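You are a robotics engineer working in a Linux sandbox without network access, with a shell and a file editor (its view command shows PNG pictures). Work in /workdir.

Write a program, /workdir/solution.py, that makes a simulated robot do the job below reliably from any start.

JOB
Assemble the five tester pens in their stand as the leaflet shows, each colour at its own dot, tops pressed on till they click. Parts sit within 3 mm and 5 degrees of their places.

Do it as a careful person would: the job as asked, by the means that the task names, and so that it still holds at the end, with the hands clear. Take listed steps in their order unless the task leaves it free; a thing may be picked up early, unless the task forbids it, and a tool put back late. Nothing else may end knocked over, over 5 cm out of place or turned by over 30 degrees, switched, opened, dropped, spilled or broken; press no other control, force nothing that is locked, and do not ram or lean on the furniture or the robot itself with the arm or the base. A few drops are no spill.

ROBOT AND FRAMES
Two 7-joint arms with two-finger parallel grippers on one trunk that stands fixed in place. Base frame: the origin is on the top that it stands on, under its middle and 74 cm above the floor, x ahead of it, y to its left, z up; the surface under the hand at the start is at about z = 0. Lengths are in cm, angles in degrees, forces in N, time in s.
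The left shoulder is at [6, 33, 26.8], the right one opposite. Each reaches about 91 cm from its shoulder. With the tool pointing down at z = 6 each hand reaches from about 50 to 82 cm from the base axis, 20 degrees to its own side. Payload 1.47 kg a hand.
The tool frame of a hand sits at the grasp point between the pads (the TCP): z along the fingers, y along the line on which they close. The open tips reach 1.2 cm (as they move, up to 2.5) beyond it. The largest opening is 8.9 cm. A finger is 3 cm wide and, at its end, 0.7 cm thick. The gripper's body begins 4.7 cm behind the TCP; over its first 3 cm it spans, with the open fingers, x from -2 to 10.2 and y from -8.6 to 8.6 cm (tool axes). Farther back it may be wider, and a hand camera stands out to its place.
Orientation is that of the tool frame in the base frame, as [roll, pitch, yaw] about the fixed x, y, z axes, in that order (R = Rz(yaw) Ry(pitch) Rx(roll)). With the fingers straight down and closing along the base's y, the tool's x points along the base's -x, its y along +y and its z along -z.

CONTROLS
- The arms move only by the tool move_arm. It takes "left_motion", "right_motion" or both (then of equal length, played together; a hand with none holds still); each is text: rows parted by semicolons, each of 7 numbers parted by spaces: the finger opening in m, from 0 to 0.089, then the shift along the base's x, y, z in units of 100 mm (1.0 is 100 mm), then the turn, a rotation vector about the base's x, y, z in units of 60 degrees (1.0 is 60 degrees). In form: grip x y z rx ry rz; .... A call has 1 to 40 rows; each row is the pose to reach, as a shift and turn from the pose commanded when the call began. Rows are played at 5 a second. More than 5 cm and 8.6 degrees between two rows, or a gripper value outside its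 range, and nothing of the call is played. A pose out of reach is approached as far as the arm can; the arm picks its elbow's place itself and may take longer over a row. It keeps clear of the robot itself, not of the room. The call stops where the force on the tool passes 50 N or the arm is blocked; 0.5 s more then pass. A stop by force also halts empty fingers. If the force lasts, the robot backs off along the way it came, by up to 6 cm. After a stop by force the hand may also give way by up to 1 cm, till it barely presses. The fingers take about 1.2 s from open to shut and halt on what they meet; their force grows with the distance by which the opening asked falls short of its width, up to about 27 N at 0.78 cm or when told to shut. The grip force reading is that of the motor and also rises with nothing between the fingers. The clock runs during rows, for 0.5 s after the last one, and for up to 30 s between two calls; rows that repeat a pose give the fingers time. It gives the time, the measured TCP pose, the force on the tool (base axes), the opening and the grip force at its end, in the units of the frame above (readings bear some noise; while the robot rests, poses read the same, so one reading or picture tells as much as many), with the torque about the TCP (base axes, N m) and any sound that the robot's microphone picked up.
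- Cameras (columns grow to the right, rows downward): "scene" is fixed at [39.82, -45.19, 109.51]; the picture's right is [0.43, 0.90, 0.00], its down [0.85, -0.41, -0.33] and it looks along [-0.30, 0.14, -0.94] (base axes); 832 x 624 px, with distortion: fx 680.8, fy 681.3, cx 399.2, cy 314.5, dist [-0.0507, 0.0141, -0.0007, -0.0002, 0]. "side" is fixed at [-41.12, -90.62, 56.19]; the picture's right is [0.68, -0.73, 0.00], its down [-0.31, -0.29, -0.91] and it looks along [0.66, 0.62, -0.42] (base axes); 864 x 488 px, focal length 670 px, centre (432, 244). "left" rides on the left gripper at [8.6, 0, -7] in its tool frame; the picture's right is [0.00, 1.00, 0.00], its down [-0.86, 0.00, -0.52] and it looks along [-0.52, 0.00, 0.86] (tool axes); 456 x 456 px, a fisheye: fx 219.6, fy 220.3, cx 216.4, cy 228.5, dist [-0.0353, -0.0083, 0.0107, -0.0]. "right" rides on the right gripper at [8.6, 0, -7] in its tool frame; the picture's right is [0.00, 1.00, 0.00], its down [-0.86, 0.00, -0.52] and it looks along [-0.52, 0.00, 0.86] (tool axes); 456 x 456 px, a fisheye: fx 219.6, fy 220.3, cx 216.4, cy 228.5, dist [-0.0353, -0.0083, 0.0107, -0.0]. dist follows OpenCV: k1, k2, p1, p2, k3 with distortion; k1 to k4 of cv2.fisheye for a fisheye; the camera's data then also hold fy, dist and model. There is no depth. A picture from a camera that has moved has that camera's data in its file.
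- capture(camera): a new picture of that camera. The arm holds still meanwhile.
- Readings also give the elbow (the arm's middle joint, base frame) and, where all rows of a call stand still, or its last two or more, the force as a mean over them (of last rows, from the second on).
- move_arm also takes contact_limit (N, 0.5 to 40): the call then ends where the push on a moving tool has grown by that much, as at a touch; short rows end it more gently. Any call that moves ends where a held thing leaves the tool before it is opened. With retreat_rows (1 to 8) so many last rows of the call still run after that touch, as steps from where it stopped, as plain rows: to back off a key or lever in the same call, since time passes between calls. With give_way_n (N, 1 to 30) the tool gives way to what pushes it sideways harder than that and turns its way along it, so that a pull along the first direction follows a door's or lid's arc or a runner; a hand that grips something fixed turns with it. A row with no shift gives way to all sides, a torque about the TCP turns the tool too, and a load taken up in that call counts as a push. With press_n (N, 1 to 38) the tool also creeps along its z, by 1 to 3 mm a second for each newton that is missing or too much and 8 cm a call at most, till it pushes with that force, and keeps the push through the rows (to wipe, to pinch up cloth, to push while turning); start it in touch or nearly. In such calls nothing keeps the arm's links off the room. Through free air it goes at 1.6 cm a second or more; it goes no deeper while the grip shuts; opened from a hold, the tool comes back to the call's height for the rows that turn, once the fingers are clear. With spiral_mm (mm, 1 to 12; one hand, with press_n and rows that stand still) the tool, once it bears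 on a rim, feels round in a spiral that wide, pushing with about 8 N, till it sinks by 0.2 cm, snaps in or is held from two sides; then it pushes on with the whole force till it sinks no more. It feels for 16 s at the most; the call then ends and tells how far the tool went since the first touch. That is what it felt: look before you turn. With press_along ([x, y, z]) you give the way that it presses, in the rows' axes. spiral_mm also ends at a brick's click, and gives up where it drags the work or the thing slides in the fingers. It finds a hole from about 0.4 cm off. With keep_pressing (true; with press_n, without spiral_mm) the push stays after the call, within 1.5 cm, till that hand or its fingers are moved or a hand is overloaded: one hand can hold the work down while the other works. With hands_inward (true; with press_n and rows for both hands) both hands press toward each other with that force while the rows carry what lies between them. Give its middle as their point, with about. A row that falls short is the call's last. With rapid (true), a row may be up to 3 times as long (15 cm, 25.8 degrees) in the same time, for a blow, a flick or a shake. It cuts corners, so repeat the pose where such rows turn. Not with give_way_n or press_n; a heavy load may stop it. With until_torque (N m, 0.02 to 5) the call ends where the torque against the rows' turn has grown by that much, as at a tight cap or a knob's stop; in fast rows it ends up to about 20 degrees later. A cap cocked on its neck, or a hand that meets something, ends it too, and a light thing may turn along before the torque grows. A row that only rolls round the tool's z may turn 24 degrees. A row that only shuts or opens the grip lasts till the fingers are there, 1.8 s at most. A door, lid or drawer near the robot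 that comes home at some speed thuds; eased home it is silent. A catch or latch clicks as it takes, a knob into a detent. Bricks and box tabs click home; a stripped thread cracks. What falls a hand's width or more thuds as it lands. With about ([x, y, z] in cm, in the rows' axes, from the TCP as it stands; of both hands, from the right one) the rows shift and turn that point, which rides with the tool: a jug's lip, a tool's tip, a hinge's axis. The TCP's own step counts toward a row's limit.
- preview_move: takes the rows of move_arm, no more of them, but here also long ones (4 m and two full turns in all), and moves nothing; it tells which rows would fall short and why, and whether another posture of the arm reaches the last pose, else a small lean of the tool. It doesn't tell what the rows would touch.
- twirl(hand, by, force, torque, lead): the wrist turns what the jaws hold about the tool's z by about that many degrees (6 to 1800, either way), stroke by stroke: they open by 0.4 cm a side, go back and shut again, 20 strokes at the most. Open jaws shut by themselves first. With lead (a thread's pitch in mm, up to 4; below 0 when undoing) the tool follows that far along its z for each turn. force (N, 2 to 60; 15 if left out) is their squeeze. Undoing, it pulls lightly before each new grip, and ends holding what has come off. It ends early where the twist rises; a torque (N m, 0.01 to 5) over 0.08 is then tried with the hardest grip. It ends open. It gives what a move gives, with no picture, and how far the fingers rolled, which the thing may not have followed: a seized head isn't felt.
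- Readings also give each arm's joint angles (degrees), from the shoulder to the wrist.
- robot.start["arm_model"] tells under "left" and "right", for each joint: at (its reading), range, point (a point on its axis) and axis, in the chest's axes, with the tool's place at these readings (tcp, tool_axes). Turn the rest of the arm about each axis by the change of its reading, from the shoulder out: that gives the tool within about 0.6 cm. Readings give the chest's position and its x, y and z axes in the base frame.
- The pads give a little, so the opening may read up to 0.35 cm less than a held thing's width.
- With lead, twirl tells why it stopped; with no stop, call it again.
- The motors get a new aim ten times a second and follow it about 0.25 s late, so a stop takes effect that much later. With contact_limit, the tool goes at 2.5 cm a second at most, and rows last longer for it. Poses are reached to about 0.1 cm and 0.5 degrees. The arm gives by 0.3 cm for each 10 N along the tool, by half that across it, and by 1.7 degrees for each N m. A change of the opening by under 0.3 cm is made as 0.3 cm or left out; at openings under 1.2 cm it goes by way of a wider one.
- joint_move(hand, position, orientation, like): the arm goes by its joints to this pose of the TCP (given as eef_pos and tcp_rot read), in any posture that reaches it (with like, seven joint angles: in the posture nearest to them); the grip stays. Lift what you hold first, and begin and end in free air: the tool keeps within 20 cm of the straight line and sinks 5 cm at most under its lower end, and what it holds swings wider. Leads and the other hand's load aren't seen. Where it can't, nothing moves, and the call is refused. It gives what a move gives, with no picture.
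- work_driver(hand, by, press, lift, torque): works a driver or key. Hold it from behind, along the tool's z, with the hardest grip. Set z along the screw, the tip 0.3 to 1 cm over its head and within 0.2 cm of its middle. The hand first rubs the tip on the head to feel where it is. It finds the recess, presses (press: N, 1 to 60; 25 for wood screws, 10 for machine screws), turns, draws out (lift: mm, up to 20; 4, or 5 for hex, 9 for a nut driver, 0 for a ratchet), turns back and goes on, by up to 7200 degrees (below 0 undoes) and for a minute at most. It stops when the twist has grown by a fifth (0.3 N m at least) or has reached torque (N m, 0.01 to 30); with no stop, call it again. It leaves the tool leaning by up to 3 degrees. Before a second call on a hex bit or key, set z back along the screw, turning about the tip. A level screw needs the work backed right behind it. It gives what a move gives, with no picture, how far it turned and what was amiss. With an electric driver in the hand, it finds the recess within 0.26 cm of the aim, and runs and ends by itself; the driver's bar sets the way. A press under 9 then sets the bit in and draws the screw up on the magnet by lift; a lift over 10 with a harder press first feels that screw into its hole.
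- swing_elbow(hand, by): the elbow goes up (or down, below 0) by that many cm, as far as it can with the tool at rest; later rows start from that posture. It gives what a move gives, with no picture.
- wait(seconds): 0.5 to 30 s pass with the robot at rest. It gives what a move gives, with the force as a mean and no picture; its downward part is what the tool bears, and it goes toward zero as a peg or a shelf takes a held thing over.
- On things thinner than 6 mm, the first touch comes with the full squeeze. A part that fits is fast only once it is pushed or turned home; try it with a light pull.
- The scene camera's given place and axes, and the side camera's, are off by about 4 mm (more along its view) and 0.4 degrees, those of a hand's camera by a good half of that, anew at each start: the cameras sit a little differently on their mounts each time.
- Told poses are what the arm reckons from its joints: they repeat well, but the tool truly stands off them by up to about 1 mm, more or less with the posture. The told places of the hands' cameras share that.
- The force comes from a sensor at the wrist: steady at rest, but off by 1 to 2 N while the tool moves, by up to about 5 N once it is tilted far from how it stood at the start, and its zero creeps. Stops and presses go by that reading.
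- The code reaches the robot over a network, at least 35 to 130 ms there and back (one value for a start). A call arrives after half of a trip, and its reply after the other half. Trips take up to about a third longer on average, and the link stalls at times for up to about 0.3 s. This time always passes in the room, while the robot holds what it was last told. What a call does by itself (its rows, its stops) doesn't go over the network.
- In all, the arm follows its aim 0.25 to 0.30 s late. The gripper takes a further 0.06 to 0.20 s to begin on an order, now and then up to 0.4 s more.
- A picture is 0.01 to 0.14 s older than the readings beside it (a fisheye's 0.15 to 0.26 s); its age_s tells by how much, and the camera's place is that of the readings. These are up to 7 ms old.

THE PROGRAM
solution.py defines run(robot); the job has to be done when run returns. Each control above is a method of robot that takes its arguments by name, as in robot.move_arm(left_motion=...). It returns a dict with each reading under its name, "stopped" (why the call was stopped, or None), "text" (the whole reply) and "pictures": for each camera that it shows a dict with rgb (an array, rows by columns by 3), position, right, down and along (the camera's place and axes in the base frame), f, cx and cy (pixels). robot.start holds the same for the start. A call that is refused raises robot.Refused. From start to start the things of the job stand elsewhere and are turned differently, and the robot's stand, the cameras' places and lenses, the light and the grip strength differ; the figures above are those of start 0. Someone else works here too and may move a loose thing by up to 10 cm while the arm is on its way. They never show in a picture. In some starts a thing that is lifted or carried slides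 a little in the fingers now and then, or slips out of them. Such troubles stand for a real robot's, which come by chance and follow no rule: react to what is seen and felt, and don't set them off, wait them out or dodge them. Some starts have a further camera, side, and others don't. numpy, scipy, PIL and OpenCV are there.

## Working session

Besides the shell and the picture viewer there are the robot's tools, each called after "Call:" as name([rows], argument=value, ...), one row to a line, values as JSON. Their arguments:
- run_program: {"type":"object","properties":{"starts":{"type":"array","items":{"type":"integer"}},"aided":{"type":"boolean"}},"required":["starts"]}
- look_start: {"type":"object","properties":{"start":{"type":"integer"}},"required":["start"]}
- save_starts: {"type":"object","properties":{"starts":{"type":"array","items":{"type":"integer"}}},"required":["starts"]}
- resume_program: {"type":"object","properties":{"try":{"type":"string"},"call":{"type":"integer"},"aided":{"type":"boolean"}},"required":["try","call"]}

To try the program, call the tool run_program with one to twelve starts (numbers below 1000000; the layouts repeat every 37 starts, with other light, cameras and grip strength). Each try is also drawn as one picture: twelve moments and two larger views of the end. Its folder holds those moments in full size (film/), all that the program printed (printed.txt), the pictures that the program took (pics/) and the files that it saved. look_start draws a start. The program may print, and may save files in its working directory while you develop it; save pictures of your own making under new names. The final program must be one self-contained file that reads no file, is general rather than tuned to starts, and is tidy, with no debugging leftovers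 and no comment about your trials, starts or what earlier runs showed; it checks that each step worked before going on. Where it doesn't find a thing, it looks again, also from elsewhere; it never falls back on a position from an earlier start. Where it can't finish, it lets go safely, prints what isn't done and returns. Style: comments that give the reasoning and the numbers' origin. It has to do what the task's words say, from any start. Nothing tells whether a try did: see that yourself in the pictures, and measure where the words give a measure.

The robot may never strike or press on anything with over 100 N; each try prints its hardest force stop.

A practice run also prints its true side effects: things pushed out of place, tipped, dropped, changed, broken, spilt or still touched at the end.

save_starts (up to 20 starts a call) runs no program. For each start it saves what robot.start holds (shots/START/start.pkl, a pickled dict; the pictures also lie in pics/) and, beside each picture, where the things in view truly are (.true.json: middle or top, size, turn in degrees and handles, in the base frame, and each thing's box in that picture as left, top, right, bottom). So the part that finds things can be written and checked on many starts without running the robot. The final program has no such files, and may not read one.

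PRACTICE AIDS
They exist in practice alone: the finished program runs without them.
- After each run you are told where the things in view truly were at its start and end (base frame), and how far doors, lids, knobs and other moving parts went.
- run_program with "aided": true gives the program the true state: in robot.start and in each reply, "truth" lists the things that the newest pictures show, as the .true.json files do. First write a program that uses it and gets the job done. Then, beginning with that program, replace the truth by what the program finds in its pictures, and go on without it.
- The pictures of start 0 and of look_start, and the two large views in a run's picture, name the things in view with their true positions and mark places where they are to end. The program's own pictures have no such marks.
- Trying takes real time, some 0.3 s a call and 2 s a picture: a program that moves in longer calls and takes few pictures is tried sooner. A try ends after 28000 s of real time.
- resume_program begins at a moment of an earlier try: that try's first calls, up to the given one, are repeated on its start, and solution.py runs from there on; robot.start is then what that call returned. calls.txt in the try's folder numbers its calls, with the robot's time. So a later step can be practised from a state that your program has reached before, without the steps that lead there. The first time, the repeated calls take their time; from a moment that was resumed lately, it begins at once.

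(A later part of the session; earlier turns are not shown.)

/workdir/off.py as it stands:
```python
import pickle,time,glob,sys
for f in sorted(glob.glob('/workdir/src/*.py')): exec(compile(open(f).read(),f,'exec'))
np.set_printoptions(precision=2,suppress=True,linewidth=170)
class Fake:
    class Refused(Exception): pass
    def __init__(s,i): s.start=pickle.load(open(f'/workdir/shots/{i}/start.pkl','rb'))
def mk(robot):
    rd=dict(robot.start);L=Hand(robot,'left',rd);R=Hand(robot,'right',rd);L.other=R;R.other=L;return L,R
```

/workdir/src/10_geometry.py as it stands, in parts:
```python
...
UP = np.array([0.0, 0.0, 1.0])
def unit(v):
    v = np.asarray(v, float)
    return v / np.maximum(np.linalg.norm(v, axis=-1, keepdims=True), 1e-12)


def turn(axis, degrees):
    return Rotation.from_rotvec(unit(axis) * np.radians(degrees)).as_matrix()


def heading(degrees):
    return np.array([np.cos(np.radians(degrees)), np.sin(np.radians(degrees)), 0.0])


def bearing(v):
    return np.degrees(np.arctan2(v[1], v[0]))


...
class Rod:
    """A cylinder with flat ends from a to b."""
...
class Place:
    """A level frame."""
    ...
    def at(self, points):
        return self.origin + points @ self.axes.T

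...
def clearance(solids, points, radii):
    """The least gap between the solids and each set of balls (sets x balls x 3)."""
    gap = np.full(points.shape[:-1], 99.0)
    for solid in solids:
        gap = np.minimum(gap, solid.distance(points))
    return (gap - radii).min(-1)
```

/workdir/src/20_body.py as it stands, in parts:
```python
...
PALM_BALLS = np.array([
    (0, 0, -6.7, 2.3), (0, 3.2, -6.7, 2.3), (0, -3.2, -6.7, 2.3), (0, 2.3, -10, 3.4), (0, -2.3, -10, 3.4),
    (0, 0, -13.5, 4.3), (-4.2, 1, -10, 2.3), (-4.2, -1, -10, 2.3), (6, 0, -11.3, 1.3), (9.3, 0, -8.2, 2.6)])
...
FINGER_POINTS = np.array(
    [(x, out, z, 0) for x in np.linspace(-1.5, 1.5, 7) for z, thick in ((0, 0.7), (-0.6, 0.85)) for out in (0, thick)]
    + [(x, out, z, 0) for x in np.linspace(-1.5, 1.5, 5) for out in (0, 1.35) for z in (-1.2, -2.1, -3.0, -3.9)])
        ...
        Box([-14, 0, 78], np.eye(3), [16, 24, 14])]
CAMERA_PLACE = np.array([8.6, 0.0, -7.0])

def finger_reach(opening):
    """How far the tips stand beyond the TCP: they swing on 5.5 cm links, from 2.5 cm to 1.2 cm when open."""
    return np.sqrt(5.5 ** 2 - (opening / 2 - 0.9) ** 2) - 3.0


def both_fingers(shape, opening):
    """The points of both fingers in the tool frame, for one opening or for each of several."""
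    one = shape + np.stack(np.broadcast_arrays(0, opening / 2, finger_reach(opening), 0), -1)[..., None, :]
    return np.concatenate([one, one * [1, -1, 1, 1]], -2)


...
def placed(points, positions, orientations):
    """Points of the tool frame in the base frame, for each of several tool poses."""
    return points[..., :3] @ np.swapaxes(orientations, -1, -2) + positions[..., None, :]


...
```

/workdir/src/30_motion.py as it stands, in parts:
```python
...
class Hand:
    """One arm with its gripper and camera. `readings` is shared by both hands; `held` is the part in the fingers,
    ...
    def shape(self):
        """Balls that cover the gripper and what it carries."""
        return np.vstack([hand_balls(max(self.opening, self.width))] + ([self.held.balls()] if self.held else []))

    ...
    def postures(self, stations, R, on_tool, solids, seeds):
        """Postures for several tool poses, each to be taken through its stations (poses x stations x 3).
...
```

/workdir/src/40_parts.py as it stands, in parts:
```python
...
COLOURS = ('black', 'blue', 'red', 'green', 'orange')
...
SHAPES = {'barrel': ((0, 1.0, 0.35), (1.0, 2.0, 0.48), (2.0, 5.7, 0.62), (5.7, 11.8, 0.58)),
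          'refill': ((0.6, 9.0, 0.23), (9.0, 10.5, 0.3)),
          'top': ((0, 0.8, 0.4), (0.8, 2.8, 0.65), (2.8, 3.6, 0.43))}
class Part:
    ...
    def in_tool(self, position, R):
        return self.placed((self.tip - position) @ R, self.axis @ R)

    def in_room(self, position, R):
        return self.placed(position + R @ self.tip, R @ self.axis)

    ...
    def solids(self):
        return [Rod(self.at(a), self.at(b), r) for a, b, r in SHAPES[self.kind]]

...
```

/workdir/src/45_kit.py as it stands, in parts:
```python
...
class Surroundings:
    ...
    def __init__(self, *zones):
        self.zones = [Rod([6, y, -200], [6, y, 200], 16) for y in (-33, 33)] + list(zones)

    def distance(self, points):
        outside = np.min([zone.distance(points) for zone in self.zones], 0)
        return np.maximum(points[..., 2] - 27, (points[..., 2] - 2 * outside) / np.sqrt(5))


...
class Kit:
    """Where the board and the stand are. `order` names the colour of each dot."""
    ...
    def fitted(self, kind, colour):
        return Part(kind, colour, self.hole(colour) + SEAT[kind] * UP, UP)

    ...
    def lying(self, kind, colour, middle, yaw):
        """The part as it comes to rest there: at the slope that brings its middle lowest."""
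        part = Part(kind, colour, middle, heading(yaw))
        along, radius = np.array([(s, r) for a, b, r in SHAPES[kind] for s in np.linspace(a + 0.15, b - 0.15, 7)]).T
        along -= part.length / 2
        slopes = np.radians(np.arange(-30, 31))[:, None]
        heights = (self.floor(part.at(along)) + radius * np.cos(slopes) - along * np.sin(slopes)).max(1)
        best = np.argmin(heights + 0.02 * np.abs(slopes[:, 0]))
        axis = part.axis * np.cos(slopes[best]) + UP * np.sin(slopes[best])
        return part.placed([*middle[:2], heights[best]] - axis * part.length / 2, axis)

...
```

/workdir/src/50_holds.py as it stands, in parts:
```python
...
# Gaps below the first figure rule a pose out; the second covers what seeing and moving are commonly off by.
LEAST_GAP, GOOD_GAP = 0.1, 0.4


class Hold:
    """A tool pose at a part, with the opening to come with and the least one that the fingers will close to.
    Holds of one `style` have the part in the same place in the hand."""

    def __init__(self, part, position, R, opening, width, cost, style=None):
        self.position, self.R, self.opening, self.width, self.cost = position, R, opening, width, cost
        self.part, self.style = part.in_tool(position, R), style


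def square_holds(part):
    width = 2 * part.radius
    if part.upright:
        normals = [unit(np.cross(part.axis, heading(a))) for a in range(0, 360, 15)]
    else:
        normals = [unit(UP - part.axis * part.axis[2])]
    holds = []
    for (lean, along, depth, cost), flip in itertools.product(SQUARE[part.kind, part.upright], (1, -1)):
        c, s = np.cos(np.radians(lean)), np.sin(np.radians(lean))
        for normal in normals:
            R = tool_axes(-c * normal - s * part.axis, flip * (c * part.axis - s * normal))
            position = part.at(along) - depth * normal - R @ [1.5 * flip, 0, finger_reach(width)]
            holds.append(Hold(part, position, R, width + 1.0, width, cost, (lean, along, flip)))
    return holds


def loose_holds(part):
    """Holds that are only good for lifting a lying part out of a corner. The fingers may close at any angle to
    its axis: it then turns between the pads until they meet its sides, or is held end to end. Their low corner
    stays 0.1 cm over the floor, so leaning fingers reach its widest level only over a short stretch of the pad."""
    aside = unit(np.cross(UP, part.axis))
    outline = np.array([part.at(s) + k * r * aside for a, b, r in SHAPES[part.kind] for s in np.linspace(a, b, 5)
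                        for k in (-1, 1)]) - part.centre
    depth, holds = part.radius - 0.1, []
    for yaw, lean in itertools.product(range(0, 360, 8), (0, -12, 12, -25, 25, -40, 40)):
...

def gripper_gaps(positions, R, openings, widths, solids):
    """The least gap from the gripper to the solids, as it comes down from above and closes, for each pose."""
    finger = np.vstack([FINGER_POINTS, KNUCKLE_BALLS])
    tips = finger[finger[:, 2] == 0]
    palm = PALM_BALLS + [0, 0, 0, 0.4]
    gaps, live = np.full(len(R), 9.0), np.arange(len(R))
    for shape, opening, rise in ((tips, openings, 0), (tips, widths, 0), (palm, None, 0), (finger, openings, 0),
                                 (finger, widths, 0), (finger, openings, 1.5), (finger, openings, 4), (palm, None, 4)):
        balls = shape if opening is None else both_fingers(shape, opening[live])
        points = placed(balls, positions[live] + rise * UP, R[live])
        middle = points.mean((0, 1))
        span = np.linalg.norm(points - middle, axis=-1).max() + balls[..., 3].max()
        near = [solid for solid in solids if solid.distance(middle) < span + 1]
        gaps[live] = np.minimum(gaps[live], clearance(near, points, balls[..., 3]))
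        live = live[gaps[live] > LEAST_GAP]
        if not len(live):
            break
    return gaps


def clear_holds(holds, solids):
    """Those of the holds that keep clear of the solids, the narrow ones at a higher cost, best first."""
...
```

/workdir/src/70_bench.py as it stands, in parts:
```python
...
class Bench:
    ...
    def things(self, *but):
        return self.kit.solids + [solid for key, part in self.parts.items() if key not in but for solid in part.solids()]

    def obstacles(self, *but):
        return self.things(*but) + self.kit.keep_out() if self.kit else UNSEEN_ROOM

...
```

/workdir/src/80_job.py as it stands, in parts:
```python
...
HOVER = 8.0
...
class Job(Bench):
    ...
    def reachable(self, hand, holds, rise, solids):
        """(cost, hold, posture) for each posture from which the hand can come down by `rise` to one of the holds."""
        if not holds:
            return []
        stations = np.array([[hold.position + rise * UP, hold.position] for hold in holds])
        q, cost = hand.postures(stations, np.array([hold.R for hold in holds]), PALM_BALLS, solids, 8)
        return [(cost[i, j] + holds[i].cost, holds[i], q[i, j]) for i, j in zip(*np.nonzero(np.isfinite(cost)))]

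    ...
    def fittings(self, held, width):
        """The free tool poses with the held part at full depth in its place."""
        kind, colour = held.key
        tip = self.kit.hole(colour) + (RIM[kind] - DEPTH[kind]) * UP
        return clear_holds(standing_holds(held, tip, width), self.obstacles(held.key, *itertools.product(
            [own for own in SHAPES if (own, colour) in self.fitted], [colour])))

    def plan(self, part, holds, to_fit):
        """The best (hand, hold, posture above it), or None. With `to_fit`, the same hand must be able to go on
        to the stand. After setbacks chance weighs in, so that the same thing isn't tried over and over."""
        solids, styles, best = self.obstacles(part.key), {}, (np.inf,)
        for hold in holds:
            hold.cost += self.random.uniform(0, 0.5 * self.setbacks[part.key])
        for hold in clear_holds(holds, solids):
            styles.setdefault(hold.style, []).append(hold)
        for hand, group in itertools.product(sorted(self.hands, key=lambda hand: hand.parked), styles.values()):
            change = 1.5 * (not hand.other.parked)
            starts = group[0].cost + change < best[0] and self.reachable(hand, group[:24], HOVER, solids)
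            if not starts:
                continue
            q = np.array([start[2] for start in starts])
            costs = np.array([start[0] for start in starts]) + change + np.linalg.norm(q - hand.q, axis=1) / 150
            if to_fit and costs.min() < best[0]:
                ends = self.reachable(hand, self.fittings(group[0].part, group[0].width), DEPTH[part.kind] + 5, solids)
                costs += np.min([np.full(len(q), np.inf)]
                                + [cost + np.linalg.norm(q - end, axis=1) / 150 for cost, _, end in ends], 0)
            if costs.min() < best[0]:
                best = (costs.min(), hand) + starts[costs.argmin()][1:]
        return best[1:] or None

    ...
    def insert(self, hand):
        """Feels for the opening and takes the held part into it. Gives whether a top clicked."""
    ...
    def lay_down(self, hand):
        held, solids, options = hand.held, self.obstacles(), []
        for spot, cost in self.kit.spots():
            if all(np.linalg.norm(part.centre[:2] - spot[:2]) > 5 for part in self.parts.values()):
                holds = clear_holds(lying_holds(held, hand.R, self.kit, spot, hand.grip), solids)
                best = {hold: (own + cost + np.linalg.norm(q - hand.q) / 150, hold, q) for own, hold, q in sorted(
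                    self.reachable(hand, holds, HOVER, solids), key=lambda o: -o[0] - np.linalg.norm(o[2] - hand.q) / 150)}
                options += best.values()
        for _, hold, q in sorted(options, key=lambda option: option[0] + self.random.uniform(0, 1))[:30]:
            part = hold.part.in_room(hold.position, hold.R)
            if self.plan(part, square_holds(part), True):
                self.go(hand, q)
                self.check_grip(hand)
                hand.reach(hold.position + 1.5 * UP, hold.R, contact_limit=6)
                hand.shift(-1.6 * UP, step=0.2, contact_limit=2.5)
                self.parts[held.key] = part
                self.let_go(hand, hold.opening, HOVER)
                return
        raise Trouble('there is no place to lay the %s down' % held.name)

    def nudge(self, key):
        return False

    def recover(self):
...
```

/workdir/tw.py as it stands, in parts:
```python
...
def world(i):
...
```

View /workdir/v/a.png

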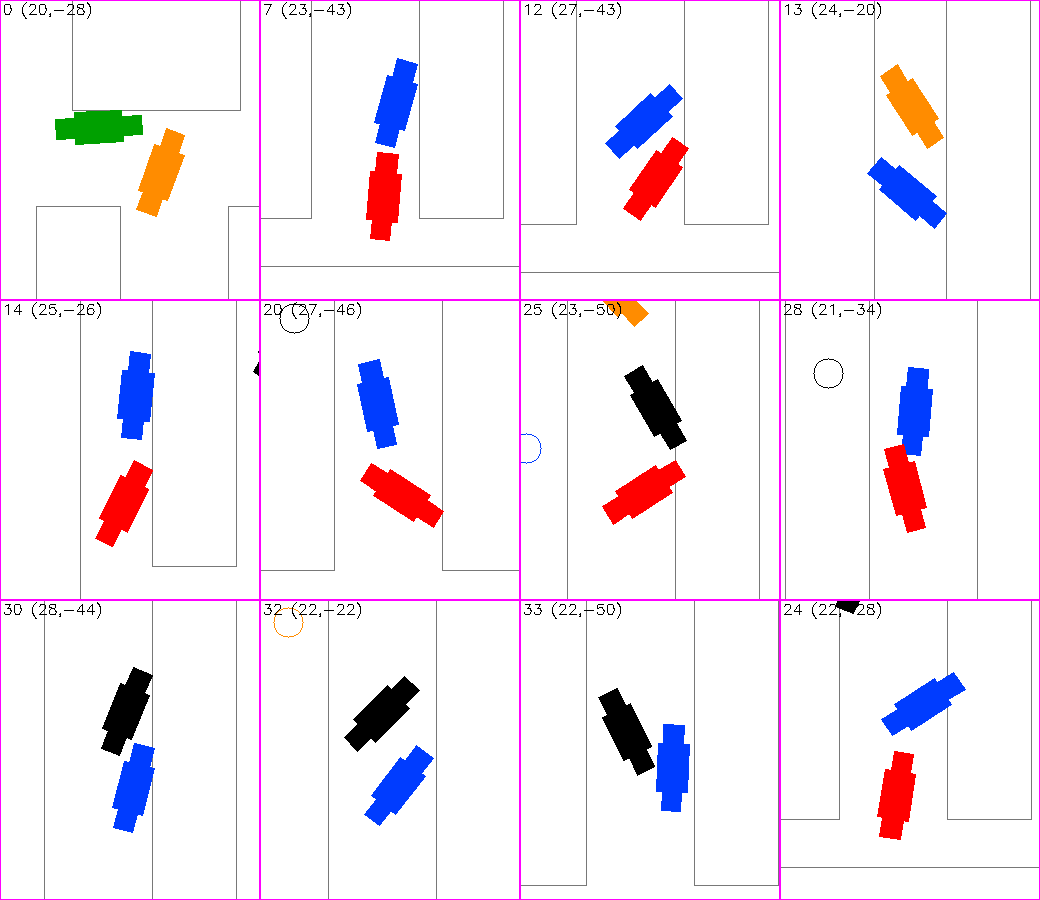

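```bash
cd /workdir; python3 - <<'E'
p='src/10_geometry.py';s=open(p).read()
s=s.replace("""    return np.array([np.cos(np.radians(degrees)), np.sin(np.radians(degrees)), 0.0])
""","""    return np.stack(np.broadcast_arrays(np.cos(np.radians(degrees)), np.sin(np.radians(degrees)), 0.0), -1)
""")
open(p,'w').write(s)

p='src/45_kit.py';s=open(p).read()
s=s.replace("""        heights = (self.floor(part.at(along)) + radius * np.cos(slopes) - along * np.sin(slopes)).max(1)
""","""        # A step too high to lean on is a wall, and the part's end only seems to be over it.
        floor, level = self.floor(part.at(along)), self.floor(part.tip)
        floor[floor > level + 0.3 * part.length] = level
        heights = (floor + radius * np.cos(slopes) - along * np.sin(slopes)).max(1)
""")
open(p,'w').write(s)

p='src/50_holds.py';s=open(p).read()
a=s.index("class Hold:");b=s.index("def square_holds")
s=s[:a]+'''class Hold:
    """A tool pose at a part, with the opening to come with and the one at which the fingers should meet it.
    Holds of one `style` have the part in the same place in the hand."""

    def __init__(self, part, position, R, opening, width, cost, style=None):
        self.part, self.position, self.R = part, position, R
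        self.opening, self.width, self.cost, self.style = opening, width, cost, style

    held = property(lambda self: self.part.in_tool(self.position, self.R))


'''+s[b:]
a=s.index("def loose_holds");b=s.index("def gripper_gaps")
s=s[:a]+'''def on_corner(corner, yaw, lean, opening):
    """Tool poses with the fingers' low corners about these points, leaning by `lean` toward the heading `yaw`.
    A negative lean does the same with the hand turned half round."""
    side = np.where(np.signbit(lean), -1, 1)[:, None]
    c, s = np.cos(np.radians(lean))[:, None], np.abs(np.sin(np.radians(lean)))[:, None]
    z, x = -c * UP - s * heading(yaw), side * (c * heading(yaw) - s * UP)
    return corner - 1.5 * side * x - finger_reach(opening)[:, None] * z, np.stack([x, np.cross(z, x), z], -1)


def pad_span(lean, height):
    """From where to where a leaning pad reaches at this height over its low corner, along the way it leans."""
    lean = np.radians(np.abs(lean)) + 1e-6
    return -np.minimum(height / np.tan(lean), 3 * np.cos(lean)), height * np.tan(lean)


def loose_holds(part):
    """Holds that are only good for lifting a lying part out of a corner. The fingers may close at any slant to
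    its axis: it then turns between the pads until they meet its sides, or it is held from end to end."""
    aside = unit(np.cross(UP, part.axis))
    outline = np.array([part.at(s) + k * r * aside for a, b, r in SHAPES[part.kind] for s in np.linspace(a, b, 5)
                        for k in (-1, 1)]) - part.centre
    yaw, lean, middle = (v.ravel() for v in np.meshgrid(np.arange(0, 360, 5), LEANS, np.arange(-3, 1, 0.1)))
    along, across = heading(yaw) @ outline.T + middle[:, None], heading(yaw + 90) @ outline.T
    slant = np.degrees(np.arcsin(np.abs(heading(yaw + 90) @ part.axis).clip(0, 1)))
    depth = part.radius - FLOOR_GAP
    first, last = pad_span(lean[:, None], depth)
    inside = np.minimum(along - first, last - along)
    # At a steep slant both far corners have to meet the pads. Else its middle should, the more so the more it has
    # to turn.
    corners = np.minimum(*(np.where(v > v.max(1, keepdims=True) - 0.12, inside, -1).max(1) for v in (across, -across)))
    sides = np.minimum(middle - first[:, 0], last[:, 0] - middle) + 0.5 - slant / 45
    margin = np.where(slant > 40, corners, sides)
    first, last = pad_span(lean[:, None], 2 * depth)
    passed = (along > first - 0.3) & (along < last + 0.3)
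    low, high = np.where(passed, across, 0).min(1), np.where(passed, across, 0).max(1)
    width = np.where(slant > 70, high - low, 2 * part.radius)
    corner = (part.centre + heading(yaw + 90) * (low + high)[:, None] / 2 - heading(yaw) * middle[:, None] - depth * UP)
    position, R = on_corner(corner, yaw, lean, width)
    cost = np.abs(lean) / 40 + np.minimum(slant / 45, 0.3 + (90 - slant) / 30) + 2 * np.maximum(0, 0.9 - margin)
    return [Hold(part, position[k], R[k], high[k] - low[k] + 0.7, width[k], cost[k], (yaw[k] // 30, lean[k]))
            for k in np.nonzero(margin > 0.1)[0]]


'''+s[b:]
s=s.replace("""LEAST_GAP, GOOD_GAP = 0.1, 0.4
""","""LEAST_GAP, GOOD_GAP = 0.1, 0.4
# Among lying parts the fingers come down to 0.1 cm over the floor. Leaning ones need less room there.
FLOOR_GAP = 0.1
LEANS = np.outer((1, -1), (0.1, 10, 18, 25, 32, 40)).ravel()
""")
open(p,'w').write(s)

open('src/55_pushes.py','w').write('''# ---------------------------------------------------------------- pushing lying parts apart

Push = collections.namedtuple('Push', 'position R opening way cost')


def discs_of(part):
    """Five discs (place along the axis from the middle, radius) that stand for a lying part's outline."""
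    along = np.linspace(0.4, part.length - 0.4, 5)
    return np.array([(s - part.length / 2, next(r for _, b, r in SHAPES[part.kind] if s < b)) for s in along])


def shove(parts, walls, fingers, ways):
    """Where the parts' discs end when the fingers' discs go each of these ways, and the overlap that is left where
    they jam. Parts this light just give way, so overlaps are eased out step by step."""
    along, radius = np.moveaxis(np.array([discs_of(part) for part in parts]), -1, 0)
    middle = np.tile([part.centre * [1, 1, 0] + parts[0].centre * UP for part in parts], (len(ways), 1, 1))
    yaw = np.tile([bearing(part.axis) for part in parts], (len(ways), 1))
    owner = np.append(np.repeat(np.arange(len(parts)), 5), np.full(fingers.shape[1], -1))
    reach = radius[..., None] + np.append(radius, np.full(fingers.shape[1], 0.4))
    reach *= owner != np.arange(len(parts))[:, None, None]
    for share in np.minimum(np.arange(50) / 44, 1):
        arms = heading(yaw)[:, :, None] * along[..., None]
        discs = middle[:, :, None] + arms
        others = np.concatenate([discs.reshape(len(ways), -1, 3), fingers + share * ways[:, None]], 1)
        apart = (discs[..., None, :] - others[:, None, None]) * [1, 1, 0]
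        overlap = np.maximum(reach - np.linalg.norm(apart, axis=-1), 0)
        gap, east, north = (clearance(walls, discs[..., None, :] + step, radius[..., None])
                            for step in 0.01 * np.eye(3, k=-1))
        force = ((overlap[..., None] * unit(apart)).sum(-2)
                 + np.maximum(-gap, 0)[..., None] * np.stack([east - gap, north - gap, 0 * gap], -1) / 0.01)
        middle, yaw = middle + 0.3 * force.sum(2), yaw + 0.3 * np.degrees(np.cross(arms, force)[..., 2].sum(2))
    return discs, radius, overlap.max((1, 2, 3))


def crowding(discs, radius, walls):
    """How hard parts that lie so are to take: close to each other, to a wall, or to an arm's foot."""
    cost = np.maximum(0, 0.6 - clearance(walls, discs, radius)).sum(1)
    for i, j in itertools.combinations(range(len(radius)), 2):
        apart = np.linalg.norm(discs[:, i, :, None] - discs[:, j, None], axis=-1)
        cost += np.maximum(0, 2.2 - (apart - radius[i, :, None] - radius[j]).min((1, 2)))
        cost += 0.5 * np.maximum(0, 5.5 - apart[:, 2, 2])
    return cost + 0.5 * np.maximum(0, 14 - clearance(FEET, discs[:, :, 2:3], 0)).sum(1)


def pushes(parts, walls, solids, random, count=20000):
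    """Pushes with a finger's low corner that give the first of these lying parts more room, best first. They are
    drawn by chance; the other finger is shut against it, or opened out of the way."""
    yaw, lean = random.uniform(0, 360, count), random.choice(LEANS, count)
    opening = random.choice([0, 3, 5, 8], count)
    across, depth = heading(yaw + 90), parts[0].radius - FLOOR_GAP
    corner = (parts[0].centre - depth * UP + random.uniform(-3, 3, (count, 3)) * [1, 1, 0]
              + across * (random.choice([-1, 1], count) * (opening / 2 + 0.4))[:, None])
    # Only the fingers' faces are upright. Their slanting edges would pinch a part against the floor.
    way = (heading(yaw + random.choice([-90, 90], count) + random.uniform(-30, 30, count))
           * random.uniform(1, 3.5, (count, 1)))
    position, R = on_corner(corner, yaw, lean, opening)
    loose = [solid for part in parts for solid in part.solids()]
    gaps, live = np.full(count, 9.0), np.arange(count)
    for share, around in ((0, solids + loose), (1, solids), (0.5, solids)):
        gap = gripper_gaps(position[live] + share * way[live], R[live], opening[live], opening[live], around)
        gaps[live] = np.minimum(gaps[live], gap)
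        live = live[gap > 0.2][:1500]
    first, last = pad_span(lean[live], depth)
    pad = corner[live, None] + np.linspace(first + 0.3, last - 0.3, 4).T[..., None] * heading(yaw[live])[:, None]
    aside = (across * (opening / 2 + 0.4)[:, None])[live, None]
    fingers, cost = np.concatenate([pad + aside, pad - aside], 1), 0
    # A push should also work when it comes a little to one side.
    for error in (-0.2, 0.2):
        discs, radius, jam = shove(parts, walls, fingers + error * heading(yaw[live])[:, None], way[live])
        cost = np.maximum(cost, crowding(discs, radius, walls) + 20 * np.maximum(0, jam - 0.1))
    cost += 4 * np.maximum(0, GOOD_GAP - gaps[live]) + 0.05 * np.linalg.norm(way[live], axis=1)
    return [Push(position[live[k]], R[live[k]], opening[live[k]], way[live[k]], cost[k]) for k in np.argsort(cost)]
''')
p='src/45_kit.py';s=open(p).read()
s=s.replace("self.zones = [Rod([6, y, -200], [6, y, 200], 16) for y in (-33, 33)] + list(zones)","self.zones = [Rod([6, y, -200], [6, y, 200], 16) for y in (-33, 33)] + list(zones)")
open(p,'w').write(s)
p='src/20_body.py';s=open(p).read()
s=s.replace("CAMERA_PLACE =","FEET = [Rod([6, y, -200], [6, y, 200], 0) for y in (-33, 33)]\nCAMERA_PLACE =")
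open(p,'w').write(s)

p='src/80_job.py';s=open(p).read()
s=s.replace("self.fittings(group[0].part, group[0].width)","self.fittings(group[0].held, group[0].width)")
s=s.replace("part = hold.part.in_room(hold.position, hold.R)\n","part = hold.part\n")
s=s.replace('''    def nudge(self, key):
        return False
''','''    def plan_push(self, key):
        """The best (hand, push, posture above it) for a lying part, or None."""
        part = self.parts[key]
        near = sorted((other for other in self.parts.values() if not other.upright and other.kind == part.kind
                       and np.linalg.norm(other.centre - part.centre) < 7),
                      key=lambda other: np.linalg.norm(other.centre - part.centre))[:3]
        keys = [other.key for other in near]
        walls = [solid for solid in self.things(*keys)[2:] if solid.distance(part.centre) < 9]
        found, options = pushes(near, walls, self.obstacles(*keys), self.random)[:60], []
        for hand in self.hands if found else ():
            stations = np.array([push.position + [HOVER * UP, np.zeros(3), push.way] for push in found])
            q, cost = hand.postures(stations, np.array([push.R for push in found]), PALM_BALLS, self.obstacles(*keys), 8)
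            cost = (np.array([push.cost for push in found])[:, None] + 0.3 * cost + 0.3 * (not hand.other.parked)
                    + np.linalg.norm(q - hand.q, axis=-1) / 500)
            i, j = np.unravel_index(cost.argmin(), cost.shape)
            options.append((cost[i, j], hand, found[i], q[i, j]))
        best = min(options, key=lambda option: option[0], default=(np.inf,))
        return best[1:] if np.isfinite(best[0]) else None

    def nudge(self, key):
        return False
''')
open(p,'w').write(s)
E
cat > t14.py <<'E'
from tw import *
def mkjob(i,flip=1):
    Sx,Sy,fix,parts=world(i)
    job=Job(Fake(i));job.kit=kit=Kit(Place([Sx+1,Sy,.9],0),Place([Sx,Sy,5.9],0),list(COLOURS))
    for h in job.hands: h.readings[h.side+'_joint angles']=Hand.REST.copy()
    job.hands[1].readings['right_joint angles']=Hand.REST+[0,20,0,0,0,0,0]
    for c in COLOURS:
        for k in ('barrel','refill'): job.parts[k,c]=kit.fitted(k,c);job.fitted.add((k,c))
        p=parts['top',c]
        job.parts['top',c]=p if p.upright else kit.lying('top',c,p.centre,bearing(p.axis*flip))
    return job
def simpush(job,k,push):
    part=job.parts[k]
    near=[part]+[o for o in job.parts.values() if not o.upright and o is not part]
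    walls=job.things(*[o.key for o in near])[2:]
    low=1 if push.R[2,0]<=0 else -1
    c=push.position+push.R@[1.5*low,0,finger_reach(push.opening)]
    d=unit(push.R[:,0]*low*[1,1,0]);lean=np.degrees(np.arccos(-push.R[2,2]))
    f,l=pad_span(lean,.55)
    pad=c+np.linspace(f+.3,l-.3,4)[:,None]*d+np.random.normal(0,.1,3)*[1,1,0];a=push.R[:,1]*(push.opening/2+.4)
    D,r,j=shove(near,walls,np.vstack([pad+a,pad-a])[None],push.way[None])
    for o,dd in zip(near,D[0]): job.parts[o.key]=job.kit.lying(*o.key,dd[2],bearing(dd[4]-dd[0]))
if __name__=='__main__':
  for i in [int(a) for a in sys.argv[2:]] or range(int(sys.argv[1]),37,2):
    job=mkjob(i);out=[];t=time.time();n=0
    todo=[('top',c) for c in COLOURS]
    while todo:
        for f,k in itertools.product((square_holds,loose_holds),todo):
            p=job.parts[k]
            if p.upright and f is loose_holds: continue
            r=job.plan(p,f(p),f is square_holds)
            if r:
                if not p.upright: out.append('%s:%s%s%.1f'%(k[1][:3],f.__name__[0].upper(),'e' if r[1].width>3 else '',r[1].cost))
                todo.remove(k);job.parts[k]=job.kit.fitted(*k);job.fitted.add(k);break
        else:
            n+=1
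            if n>5: break
            k=todo[n%len(todo)];r=job.plan_push(k)
            out.append('PUSH %s %s'%(k[1][:3],r and '%.1f'%r[1].cost))
            if r: simpush(job,k,r[1])
    print(i,*out,'STUCK' if todo else '',*[k[1] for k in todo],'%.0fs'%(time.time()-t),flush=True)
E
export OMP_NUM_THREADS=1 OPENBLAS_NUM_THREADS=1; python3 t14.py 0 > a.txt & python3 t14.py 1 > b.txt; wait; sort -n a.txt b.txt
```

```text
0 bla:Le2.3 blu:Le2.4 red:Le1.9 ora:L4.5 gre:Le1.8  6s
1 blu:L0.6 red:L3.3  7s
2 bla:L4.3 blu:L2.9 red:Le0.6  6s
3 bla:L2.5 blu:L2.7 red:Le2.4 gre:Le0.8  8s
4 red:S0.8 blu:Le0.9 gre:Le1.6  6s
5 bla:L1.3 blu:Le3.0 red:Le1.2 gre:L1.8 ora:Le4.3  9s
6 bla:Le1.1 blu:L3.0 red:Le1.3  7s
7 PUSH red 3.2 PUSH ora None PUSH blu 3.5 PUSH red 3.0 PUSH ora None STUCK blue red orange 36s
8 red:S0.5 bla:L2.8 ora:L3.3  4s
9 blu:Le2.3 red:L0.6 ora:L0.9  9s
10 blu:L1.1 red:L1.4  8s
11 red:S2.0 bla:L1.9 blu:L0.8  4s
12 bla:L2.8 ora:L3.4 PUSH red 4.1 PUSH blu 4.8 PUSH red 4.1 PUSH blu 4.5 PUSH red 4.7 STUCK blue red 18s
13 bla:L3.8 blu:L2.4 red:L1.6 ora:L2.9  7s
14 bla:L1.6 blu:Le3.5 red:L2.6  4s
15 bla:L4.1 blu:L2.7 red:Le2.8 gre:Le2.8  5s
16 blu:Le0.9 red:Le1.1  8s
17 red:S0.5 blu:Le2.0 ora:L2.7 PUSH gre None PUSH gre None PUSH gre None PUSH gre None PUSH gre None STUCK green 58s
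18 bla:L1.9 blu:Le2.3 red:Le0.9  7s
19 red:S2.9 bla:Le5.4 blu:Le0.6  7s
20 PUSH red 2.7 PUSH blu 2.7 PUSH red 2.6 PUSH blu 3.5 PUSH red 2.7 STUCK blue red 15s
21 red:S0.5 blu:L2.7 gre:L0.5  10s
22 bla:Le1.5 blu:L2.5 red:Le0.6  6s
23 bla:Le0.7 blu:L2.4 red:L0.9  10s
24 bla:L2.7 PUSH red 3.0 PUSH blu 3.3 red:L4.2 blu:Le1.6  11s
25 red:L2.7 bla:L5.7 ora:L2.3  5s
26 red:S0.8 ora:L2.5  5s
27 red:S0.3 bla:Le1.8  4s
28 gre:L4.5 PUSH red 4.1 PUSH blu 4.3 PUSH red None PUSH blu 3.9 PUSH red None STUCK blue red 14s
29 bla:L1.9 red:L2.4 blu:Le1.0 ora:Le0.8  7s
30 red:L0.3 ora:Le4.0 PUSH blu 4.3 PUSH bla 4.1 PUSH blu 4.6 PUSH bla 4.8 PUSH blu 4.1 STUCK black blue 21s
31 blu:L1.5 red:Le1.1  6s
32 red:Le2.8 PUSH blu 2.5 PUSH bla 2.5 PUSH blu 2.5 PUSH bla 2.7 PUSH blu 2.5 STUCK black blue 14s
33 red:S0.5 gre:L4.7 bla:L6.2 blu:Le0.7 ora:L5.3  4s
34 blu:L3.2 red:Le0.6  7s
35 bla:L1.0 red:Le0.7 ora:Le0.9  8s
36 red:S0.3 bla:Le0.9 blu:Le2.7 ora:Le2.2  6s
```

```bash
cd /workdir; cat > t18.py <<'E'
from t14 import *
import builtins
job=mkjob(20);k=('top','red')
near=[job.parts[k],job.parts['top','blue']];keys=[o.key for o in near]
walls=[s for s in job.things(*keys)[2:] if s.distance(near[0].centre)<9]
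print([(o.centre,o.axis) for o in near],len(walls))
t=time.time();P=pushes(near,walls,job.obstacles(*keys),job.random);print(len(P),time.time()-t)
for p in P[:6]: print(p.position,p.opening,p.way,'%.2f'%p.cost,np.degrees(np.arccos(-p.R[2,2])))
D,r,j=shove(near,walls,np.zeros((1,8,3)),np.zeros((1,3)));print(D[0,:,2],j,crowding(D,r,walls))
E
python3 t18.py
```

```text
[(array([ 27.1 , -47.9 ,   1.55]), array([-0.84,  0.54,  0.  ])), (array([ 26.1 , -44.1 ,   1.55]), array([-0.21,  0.98,  0.  ]))] 5
67 1.6342265605926514
[ 26.79 -51.37   3.65] 0 [-0.9  -0.75  0.  ] 2.62 10.000000000000012
[ 25.97 -50.68   3.65] 0 [-0.03 -1.23  0.  ] 2.62 10.000000000000012
[ 24.29 -53.75   2.93] 8 [-0.54 -1.12  0.  ] 2.62 18.000000000000007
[ 29.72 -53.59   2.55] 8 [ 1.1  -0.71  0.  ] 2.62 0.10000000000019954
[ 22.32 -50.8    3.03] 8 [-1.33 -0.03  0.  ] 2.62 25.000000000000004
[ 23.79 -54.73   3.03] 8 [-0.84 -1.04  0.  ] 2.62 25.000000000000004
[[ 27.1  -47.9    1.55]
 [ 26.1  -44.1    1.55]] [0.] [2.56]
```

```bash
cd /workdir; cat > t15.py <<'E'
from t14 import *
for i,c in [(7,'orange'),(17,'green'),(19,'black')]:
    job=mkjob(i);k=('top',c);p=job.parts[k]
    for o in COLOURS:
        if o!=c: job.parts.pop(('top',o))
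    so=job.obstacles(k)
    ch=clear_holds(loose_holds(p),so)
    st={}
    for h in ch: st.setdefault(h.style,[]).append(h)
    for s,g in st.items():
        print(i,s,len(g),'%.1f'%g[0].cost,[min([round(r[0],1) for r in job.reachable(hd,g[:24],HOVER,so)],default=None) for hd in job.hands],[min([round(r[0],1) for r in job.reachable(hd,g[:24],3,so)],default=None) for hd in job.hands])
E
python3 t15.py
```

```text
7 (np.int64(6), np.float64(0.1)) 9 1.1 [None, None] [None, None]
7 (np.int64(6), np.float64(-0.1)) 9 1.1 [None, None] [None, None]
7 (np.int64(0), np.float64(0.1)) 10 1.1 [None, None] [None, None]
7 (np.int64(0), np.float64(-0.1)) 10 1.1 [None, None] [None, None]
7 (np.int64(6), np.float64(10.0)) 12 1.4 [None, None] [None, None]
7 (np.int64(6), np.float64(-10.0)) 12 1.4 [None, None] [None, None]
7 (np.int64(5), np.float64(0.1)) 5 1.5 [None, None] [None, None]
7 (np.int64(5), np.float64(-0.1)) 5 1.5 [None, None] [None, None]
7 (np.int64(11), np.float64(0.1)) 8 1.6 [None, None] [None, None]
7 (np.int64(11), np.float64(-0.1)) 8 1.6 [None, None] [None, None]
7 (np.int64(5), np.float64(10.0)) 9 1.6 [None, None] [None, None]
7 (np.int64(5), np.float64(-10.0)) 9 1.6 [None, None] [None, None]
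7 (np.int64(0), np.float64(10.0)) 8 1.8 [None, None] [None, None]
7 (np.int64(0), np.float64(-10.0)) 8 1.8 [None, None] [None, None]
7 (np.int64(0), np.float64(18.0)) 7 2.0 [None, None] [None, None]
7 (np.int64(0), np.float64(-18.0)) 7 2.0 [None, None] [None, None]
7 (np.int64(11), np.float64(10.0)) 6 2.1 [None, None] [None, None]
7 (np.int64(11), np.float64(-10.0)) 6 2.1 [None, None] [None, None]
7 (np.int64(11), np.float64(18.0)) 5 2.4 [None, None] [None, None]
7 (np.int64(11), np.float64(-18.0)) 5 2.4 [None, None] [None, None]
7 (np.int64(0), np.float64(-25.0)) 6 2.4 [None, None] [None, None]
7 (np.int64(11), np.float64(-25.0)) 4 2.8 [None, None] [None, None]
7 (np.int64(0), np.float64(-32.0)) 6 3.5 [None, None] [None, None]
7 (np.int64(11), np.float64(-32.0)) 4 3.8 [None, None] [None, None]
7 (np.int64(0), np.float64(-40.0)) 5 5.1 [None, None] [None, None]
7 (np.int64(11), np.float64(-40.0)) 3 5.2 [None, None] [None, None]
17 (np.int64(6), np.float64(0.1)) 14 0.7 [None, None] [None, None]
17 (np.int64(6), np.float64(-0.1)) 14 0.7 [None, None] [None, None]
17 (np.int64(0), np.float64(0.1)) 16 0.8 [None, None] [None, None]
17 (np.int64(0), np.float64(-0.1)) 16 0.8 [None, None] [None, None]
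17 (np.int64(6), np.float64(10.0)) 18 1.1 [None, None] [None, None]
17 (np.int64(6), np.float64(-10.0)) 18 1.1 [None, None] [None, None]
17 (np.int64(5), np.float64(0.1)) 19 1.2 [None, None] [None, None]
17 (np.int64(5), np.float64(-0.1)) 19 1.2 [None, None] [None, None]
17 (np.int64(11), np.float64(0.1)) 21 1.2 [None, None] [None, None]
17 (np.int64(11), np.float64(-0.1)) 21 1.2 [None, None] [None, None]
17 (np.int64(0), np.float64(10.0)) 14 1.4 [None, None] [None, None]
17 (np.int64(0), np.float64(-10.0)) 14 1.4 [None, None] [None, None]
17 (np.int64(5), np.float64(10.0)) 22 1.4 [None, None] [None, None]
17 (np.int64(5), np.float64(-10.0)) 22 1.4 [None, None] [None, None]
17 (np.int64(0), np.float64(18.0)) 13 1.6 [None, None] [None, None]
17 (np.int64(0), np.float64(-18.0)) 13 1.6 [None, None] [None, None]
17 (np.int64(11), np.float64(10.0)) 18 1.7 [None, None] [None, None]
17 (np.int64(11), np.float64(-10.0)) 18 1.7 [None, None] [None, None]
17 (np.int64(11), np.float64(18.0)) 15 2.0 [None, None] [None, None]
17 (np.int64(11), np.float64(-18.0)) 15 2.0 [None, None] [None, None]
17 (np.int64(0), np.float64(-25.0)) 11 2.0 [None, None] [None, None]
17 (np.int64(11), np.float64(-25.0)) 14 2.4 [None, None] [None, None]
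17 (np.int64(0), np.float64(-32.0)) 9 3.1 [None, None] [None, None]
17 (np.int64(11), np.float64(-32.0)) 7 4.6 [None, None] [None, None]
17 (np.int64(5), np.float64(40.0)) 3 5.3 [None, None] [None, None]
17 (np.int64(5), np.float64(-40.0)) 3 5.3 [None, None] [None, None]
17 (np.int64(6), np.float64(40.0)) 2 5.5 [None, None] [None, None]
17 (np.int64(6), np.float64(-40.0)) 2 5.5 [None, None] [None, None]
19 (np.int64(6), np.float64(0.1)) 12 1.6 [None, None] [None, None]
19 (np.int64(6), np.float64(-0.1)) 12 1.6 [None, None] [None, None]
19 (np.int64(0), np.float64(0.1)) 11 1.6 [None, None] [None, None]
19 (np.int64(0), np.float64(-0.1)) 11 1.6 [None, None] [None, None]
19 (np.int64(5), np.float64(0.1)) 10 1.8 [None, None] [None, None]
19 (np.int64(5), np.float64(-0.1)) 10 1.8 [None, None] [None, None]
19 (np.int64(11), np.float64(0.1)) 13 1.8 [None, None] [None, None]
19 (np.int64(11), np.float64(-0.1)) 13 1.8 [None, None] [None, None]
19 (np.int64(5), np.float64(10.0)) 16 1.9 [None, None] [None, None]
19 (np.int64(5), np.float64(-10.0)) 16 1.9 [None, None] [None, None]
19 (np.int64(6), np.float64(10.0)) 13 1.9 [None, None] [None, None]
19 (np.int64(6), np.float64(-10.0)) 13 1.9 [None, None] [None, None]
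19 (np.int64(0), np.float64(10.0)) 9 2.2 [None, None] [None, None]
19 (np.int64(0), np.float64(-10.0)) 9 2.2 [None, None] [None, None]
19 (np.int64(11), np.float64(10.0)) 10 2.3 [None, None] [None, None]
19 (np.int64(11), np.float64(-10.0)) 10 2.3 [None, None] [None, None]
19 (np.int64(0), np.float64(18.0)) 8 2.5 [None, None] [None, None]
19 (np.int64(0), np.float64(-18.0)) 8 2.5 [None, None] [None, None]
19 (np.int64(11), np.float64(18.0)) 10 2.6 [None, None] [None, None]
19 (np.int64(11), np.float64(-18.0)) 10 2.6 [None, None] [None, None]
19 (np.int64(0), np.float64(-25.0)) 6 2.9 [None, None] [None, None]
19 (np.int64(11), np.float64(-25.0)) 6 3.0 [None, None] [None, None]
19 (np.int64(0), np.float64(-32.0)) 5 3.9 [None, None] [None, None]
19 (np.int64(11), np.float64(-32.0)) 6 4.0 [None, None] [None, None]
19 (np.int64(0), np.float64(-40.0)) 4 5.4 [None, np.float64(8.4)] [None, np.float64(7.4)]
19 (np.int64(11), np.float64(-40.0)) 4 5.5 [None, np.float64(9.4)] [None, np.float64(7.9)]
```

```bash
cd /workdir; cat > src/55_pushes.py <<'E'
# ---------------------------------------------------------------- pushing lying parts apart

# Balls that fill a fingertip, in the terms of FINGER_POINTS.
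TIP_BALLS = np.array([(x, 0.35, z, 0.35) for x in np.linspace(-1.15, 1.15, 5) for z in (-0.35, -1.0)]
                     + [(x, 0.68, -1.7, 0.68) for x in (-0.8, 0, 0.8)])
# A push is eight figures: where the fingers' lowest corner starts (x, y from the part), the way it goes (x, y), the
# tool's tilt (about x, y) and yaw, and the opening (shut below 0). These are their ranges and a small change of each.
PUSH_RANGE = np.array([(-3.5, 3.5)] * 2 + [(-5, 5)] * 2 + [(-50, 50)] * 2 + [(0, 360), (-8, 8)])
PUSH_STEP = np.array([0.2, 0.2, 0.6, 0.6, 6, 6, 8, 1])

Push = collections.namedtuple('Push', 'position R opening way cost')


def flat(points):
    return points[..., 0] + 1j * points[..., 1]


class Huddle:
    """Parts that lie close together among walls, seen from above. Each is a row of five discs; places are complex
    numbers, counted from the first part's middle."""

    def __init__(self, parts, walls):
        self.parts, self.origin, first = parts, parts[0].centre, parts[0]
        along = np.linspace(0.4, first.length - 0.4, 5)
        self.along = along - first.length / 2
        self.radius = np.array([next(r for _, b, r in SHAPES[first.kind] if s < b) for s in along])
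        grid = Place(self.origin, 0).grid(15, 15, 0.1)[..., None, :]
        self.room, self.from_feet = clearance(walls, grid, 0), clearance(FEET, grid, 0)
        self.outward = flat(unit(np.stack(np.gradient(self.room), -1)))

    @staticmethod
    def cell(places):
        return tuple(np.clip(np.rint(v * 10).astype(int) + 150, 0, 300) for v in (places.real, places.imag))

    def shove(self, balls, way, drag):
        """Where the discs end when the balls (pushes x balls x 4) go their way, and how badly they jam. Parts this
        light just give way, so overlaps are eased out step by step; `drag` stands for the finger's friction."""
        count, pushes = len(self.parts), len(way)
        middle = np.tile([flat(part.centre - self.origin) for part in self.parts], (pushes, 1))
        yaw = np.tile([np.angle(flat(part.axis)) for part in self.parts], (pushes, 1))
        touch = self.radius[:, None] + balls[:, None, None, :, 3]
        steep = (balls[:, None, None, :, 2] - self.origin[2]) / touch
        reach = touch * np.sqrt(np.maximum(1 - steep ** 2, 0))
        own = np.repeat(np.eye(count), 5, 1)[:, None]
        between = (self.radius[:, None] + np.tile(self.radius, count)) * (1 - own)
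        start, jam = flat(balls[..., :3] - self.origin), np.zeros(pushes)
        for share in np.linspace(0, 1, 50):
            arms = np.exp(1j * yaw)[..., None] * self.along
            discs = middle[..., None] + arms
            apart = discs[..., None] - (start + share * way[:, None])[:, None, None] + 1e-9
            overlap = np.maximum(reach - np.abs(apart), 0)
            deepest = overlap.max(-1)
            force = (overlap * apart / np.abs(apart)).sum(-1) * deepest / (overlap.sum(-1) + 1e-9)
            force += drag * deepest * (way / np.abs(way))[:, None, None]
            # A finger that meets a part from above pinches it against the floor.
            jam = np.maximum(jam, np.where(steep > 0.6, 3 * overlap, overlap - 0.2).max((1, 2, 3)))
            apart = discs[..., None] - discs.reshape(pushes, 1, 1, -1) + 1e-9
            force += (np.maximum(between / np.abs(apart) - 1, 0) * apart).sum(-1)
            cell = self.cell(discs)
            force += np.maximum(self.radius - self.room[cell], 0) * self.outward[cell]
            middle, yaw = middle + 0.35 * force.sum(-1), yaw + 0.35 * (arms.conj() * force).imag.sum(-1)
        return discs, jam

    def crowding(self, discs):
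        """How hard parts that lie so are to take: close to each other, to a wall, or to an arm's foot."""
        cell = self.cell(discs)
        cost = (0.5 * np.maximum(0, 0.6 + self.radius - self.room[cell]).max(-1)
                + np.maximum(0, 12 - self.from_feet[cell][..., 2])).sum(1)
        for i, j in itertools.combinations(range(len(self.parts)), 2):
            apart = np.abs(discs[:, i, :, None] - discs[:, j, None])
            cost += np.maximum(0, 2.2 - (apart - self.radius[:, None] - self.radius).min((1, 2)))
            cost += 0.5 * np.maximum(0, 5.5 - apart[:, 2, 2])
        return cost

    def judge(self, figures, solids):
        """Those of the pushes that keep clear of the solids, best first, and their figures."""
        tilt = Rotation.from_rotvec(np.insert(figures[:, 4:6], 2, 0, 1), degrees=True).as_matrix()
        R = tilt @ on_corner(np.zeros(3), figures[:, 6], np.zeros(len(figures)), np.zeros(len(figures)))[1]
        opening, way = figures[:, 7].clip(0, 8), np.insert(figures[:, 2:4], 2, 0, 1)
        corners = placed(both_fingers(FINGER_POINTS[[0, 1, 24, 25]], opening), np.zeros(3), R)
        lowest = corners[np.arange(len(R)), corners[..., 2].argmin(1)]
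        position = self.origin + np.insert(figures[:, :2], 2, FLOOR_GAP - self.parts[0].radius, 1) - lowest
        gaps, live = np.full(len(R), 9.0), np.arange(len(R))
        loose = [solid for part in self.parts for solid in part.solids()]
        for share, around in ((0, solids + loose), (1, solids), (0.33, solids), (0.67, solids)):
            gap = gripper_gaps(position[live] + share * way[live], R[live], opening[live], opening[live], around)
            gaps[live] = np.minimum(gaps[live], gap)
            live = live[gap > 0.15]
        balls = both_fingers(TIP_BALLS, opening[live])
        balls[..., :3] = placed(balls, position[live], R[live])
        balls = np.take_along_axis(balls, np.argsort(balls[..., 2] - balls[..., 3])[:, :14, None], 1)
        cost = 4 * np.maximum(0, GOOD_GAP - gaps[live]) + 0.03 * np.linalg.norm(way[live], axis=1)
        for drag in (0, 0.6):
            discs, jam = self.shove(balls, flat(way[live]), drag)
            cost += self.crowding(discs) / 2 + 5 * jam
        order = np.argsort(cost)
        return ([Push(position[k], R[k], opening[k], way[k], c) for k, c in zip(live[order], cost[order])],
                figures[live[order]])
E
python3 - <<'E'
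p='/workdir/src/80_job.py';s=open(p).read()
a=s.index("    def plan_push");b=s.index("    def nudge")
s=s[:a]+'''    def plan_push(self, key):
        """The best (hand, push, posture above it) that gives a lying part more room, or None. Pushes are drawn
        by chance, and then again around the best ones that an arm can make."""
        part = self.parts[key]
        near = sorted((other for other in self.parts.values() if not other.upright and other.kind == part.kind
                       and np.linalg.norm(other.centre - part.centre) < 7),
                      key=lambda other: np.linalg.norm(other.centre - part.centre))
        keys = [other.key for other in near]
        huddle, solids = Huddle(near, self.things(*keys)[2:]), self.obstacles(*keys)
        figures, best = self.random.uniform(*PUSH_RANGE.T, (60000, 8)), (np.inf,)
        for spread in (2, 1, 0.5, 0):
            pushes, figures = huddle.judge(figures, solids + FEET)
            pushes, costs = pushes[:150], []
            if not pushes:
                break
            stations = np.array([push.position + [HOVER * UP, np.zeros(3), push.way] for push in pushes])
            for hand in self.hands:
                q, cost = hand.postures(stations, np.array([push.R for push in pushes]), PALM_BALLS, solids, 4)
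                cost = (np.array([push.cost for push in pushes])[:, None] + 0.2 * cost + 0.2 * (not hand.other.parked)
                        + np.linalg.norm(q - hand.q, axis=-1) / 1000)
                i, j = np.unravel_index(cost.argmin(), cost.shape)
                best = min(best, (cost[i, j], hand, pushes[i], q[i, j]), key=lambda option: option[0])
                costs.append(cost.min(1))
            parents = figures[np.argsort(np.min(costs, 0))[:30]]
            figures = self.random.normal(np.repeat(parents, 120, 0), spread * PUSH_STEP)
        return best[1:] or None

'''+s[b:]
open(p,'w').write(s)
p='/workdir/src/20_body.py';s=open(p).read()
s=s.replace("FEET = [Rod([6, y, -200], [6, y, 200], 0) for y in (-33, 33)]","FEET = [Rod([6, y, -20], [6, y, 25], 5.2) for y in (-33, 33)]")
open(p,'w').write(s)
p='/workdir/src/55_pushes.py';s=open(p).read()
s=s.replace("12 - self.from_feet","7 - self.from_feet")
open(p,'w').write(s)
p='/workdir/src/50_holds.py';s=open(p).read()
s=s.replace("""rise in ((tips, openings, 0), (tips, widths, 0), (palm, None, 0), (finger, openings, 0),
                                 (finger, widths, 0), (finger, openings, 1.5), (finger, openings, 4), (palm, None, 4)):
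""","""rise in ((tips, openings, 0), (tips, widths, 0), (palm, None, 0), (finger, openings, 0),
                                 (finger, widths, 0), (finger, openings, 1.5), (finger, openings, 4), (palm, None, 4)):
        if not len(live):
            break
""").replace("""        live = live[gaps[live] > LEAST_GAP]
        if not len(live):
            break
""","""        live = live[gaps[live] > LEAST_GAP]
""")
open(p,'w').write(s)
p='/workdir/t14.py';s=open(p).read()
a=s.index("def simpush");b=s.index("if __name__")
s=s[:a]+'''def simpush(job,k,push):
    part=job.parts[k]
    near=[part]+[o for o in job.parts.values() if not o.upright and o is not part and np.linalg.norm(o.centre-part.centre)<10]
    H=Huddle(near,job.things(*[o.key for o in near])[2:])
    b=both_fingers(TIP_BALLS,np.array([push.opening]));b[...,:3]=placed(b,push.position[None]+np.random.normal(0,.1,3)*[1,1,0],push.R[None])
    D,j=H.shove(b,flat(push.way)[None],np.random.uniform(0,.6))
    for o,d in zip(near,D[0]): job.parts[o.key]=job.kit.lying(*o.key,H.origin+[d[2].real,d[2].imag,0],np.degrees(np.angle(d[4]-d[0])))
'''+s[b:]
s=s.replace("r and '%.1f'%r[1].cost))","r and '%.1f'%r[1].cost))")
open(p,'w').write(s)
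E
python3 -c "
from off import *
print(FINGER_POINTS[[0,1,24,25]])"
export OMP_NUM_THREADS=1 OPENBLAS_NUM_THREADS=1; python3 t14.py 0 7 12 20 24 > a.txt & python3 t14.py 1 17 28 30 32 > b.txt; wait; sort -n a.txt b.txt
```

```text
[[-1.5  0.   0.   0. ]
 [-1.5  0.7  0.   0. ]
 [ 1.5  0.   0.   0. ]
 [ 1.5  0.7  0.   0. ]]
7 PUSH red 2.9 PUSH ora 3.4 PUSH blu 2.7 red:L4.6 blu:Le2.7 PUSH ora 3.4 PUSH ora 3.4 STUCK orange 105s
12 bla:L2.8 ora:L3.4 PUSH red 3.5 PUSH blu 3.5 PUSH red 3.5 PUSH blu 3.5 PUSH red 3.5 STUCK blue red 118s
17 red:S0.5 blu:Le2.0 ora:L2.7 PUSH gre 3.4 PUSH gre 3.4 PUSH gre 3.4 PUSH gre 3.4 PUSH gre 3.4 STUCK green 128s
20 PUSH red 2.3 PUSH blu 1.3 blu:Le1.2 red:L1.2  49s
24 bla:L2.7 PUSH red 2.7 PUSH blu 2.7 PUSH red 2.7 PUSH blu 2.7 PUSH red 2.7 STUCK blue red 89s
28 gre:L4.5 PUSH red 3.3 PUSH blu 3.3 PUSH red 3.0 PUSH blu 2.8 PUSH red 2.8 STUCK blue red 91s
30 red:L0.3 ora:Le4.0 PUSH blu 3.5 PUSH bla 3.5 PUSH blu 3.5 PUSH bla 2.7 PUSH blu 3.2 bla:Le4.1 blu:Le1.6  103s
32 red:Le2.8 PUSH blu 2.3 PUSH bla 2.4 PUSH blu 1.4 bla:L0.8 blu:L2.5  37s
```

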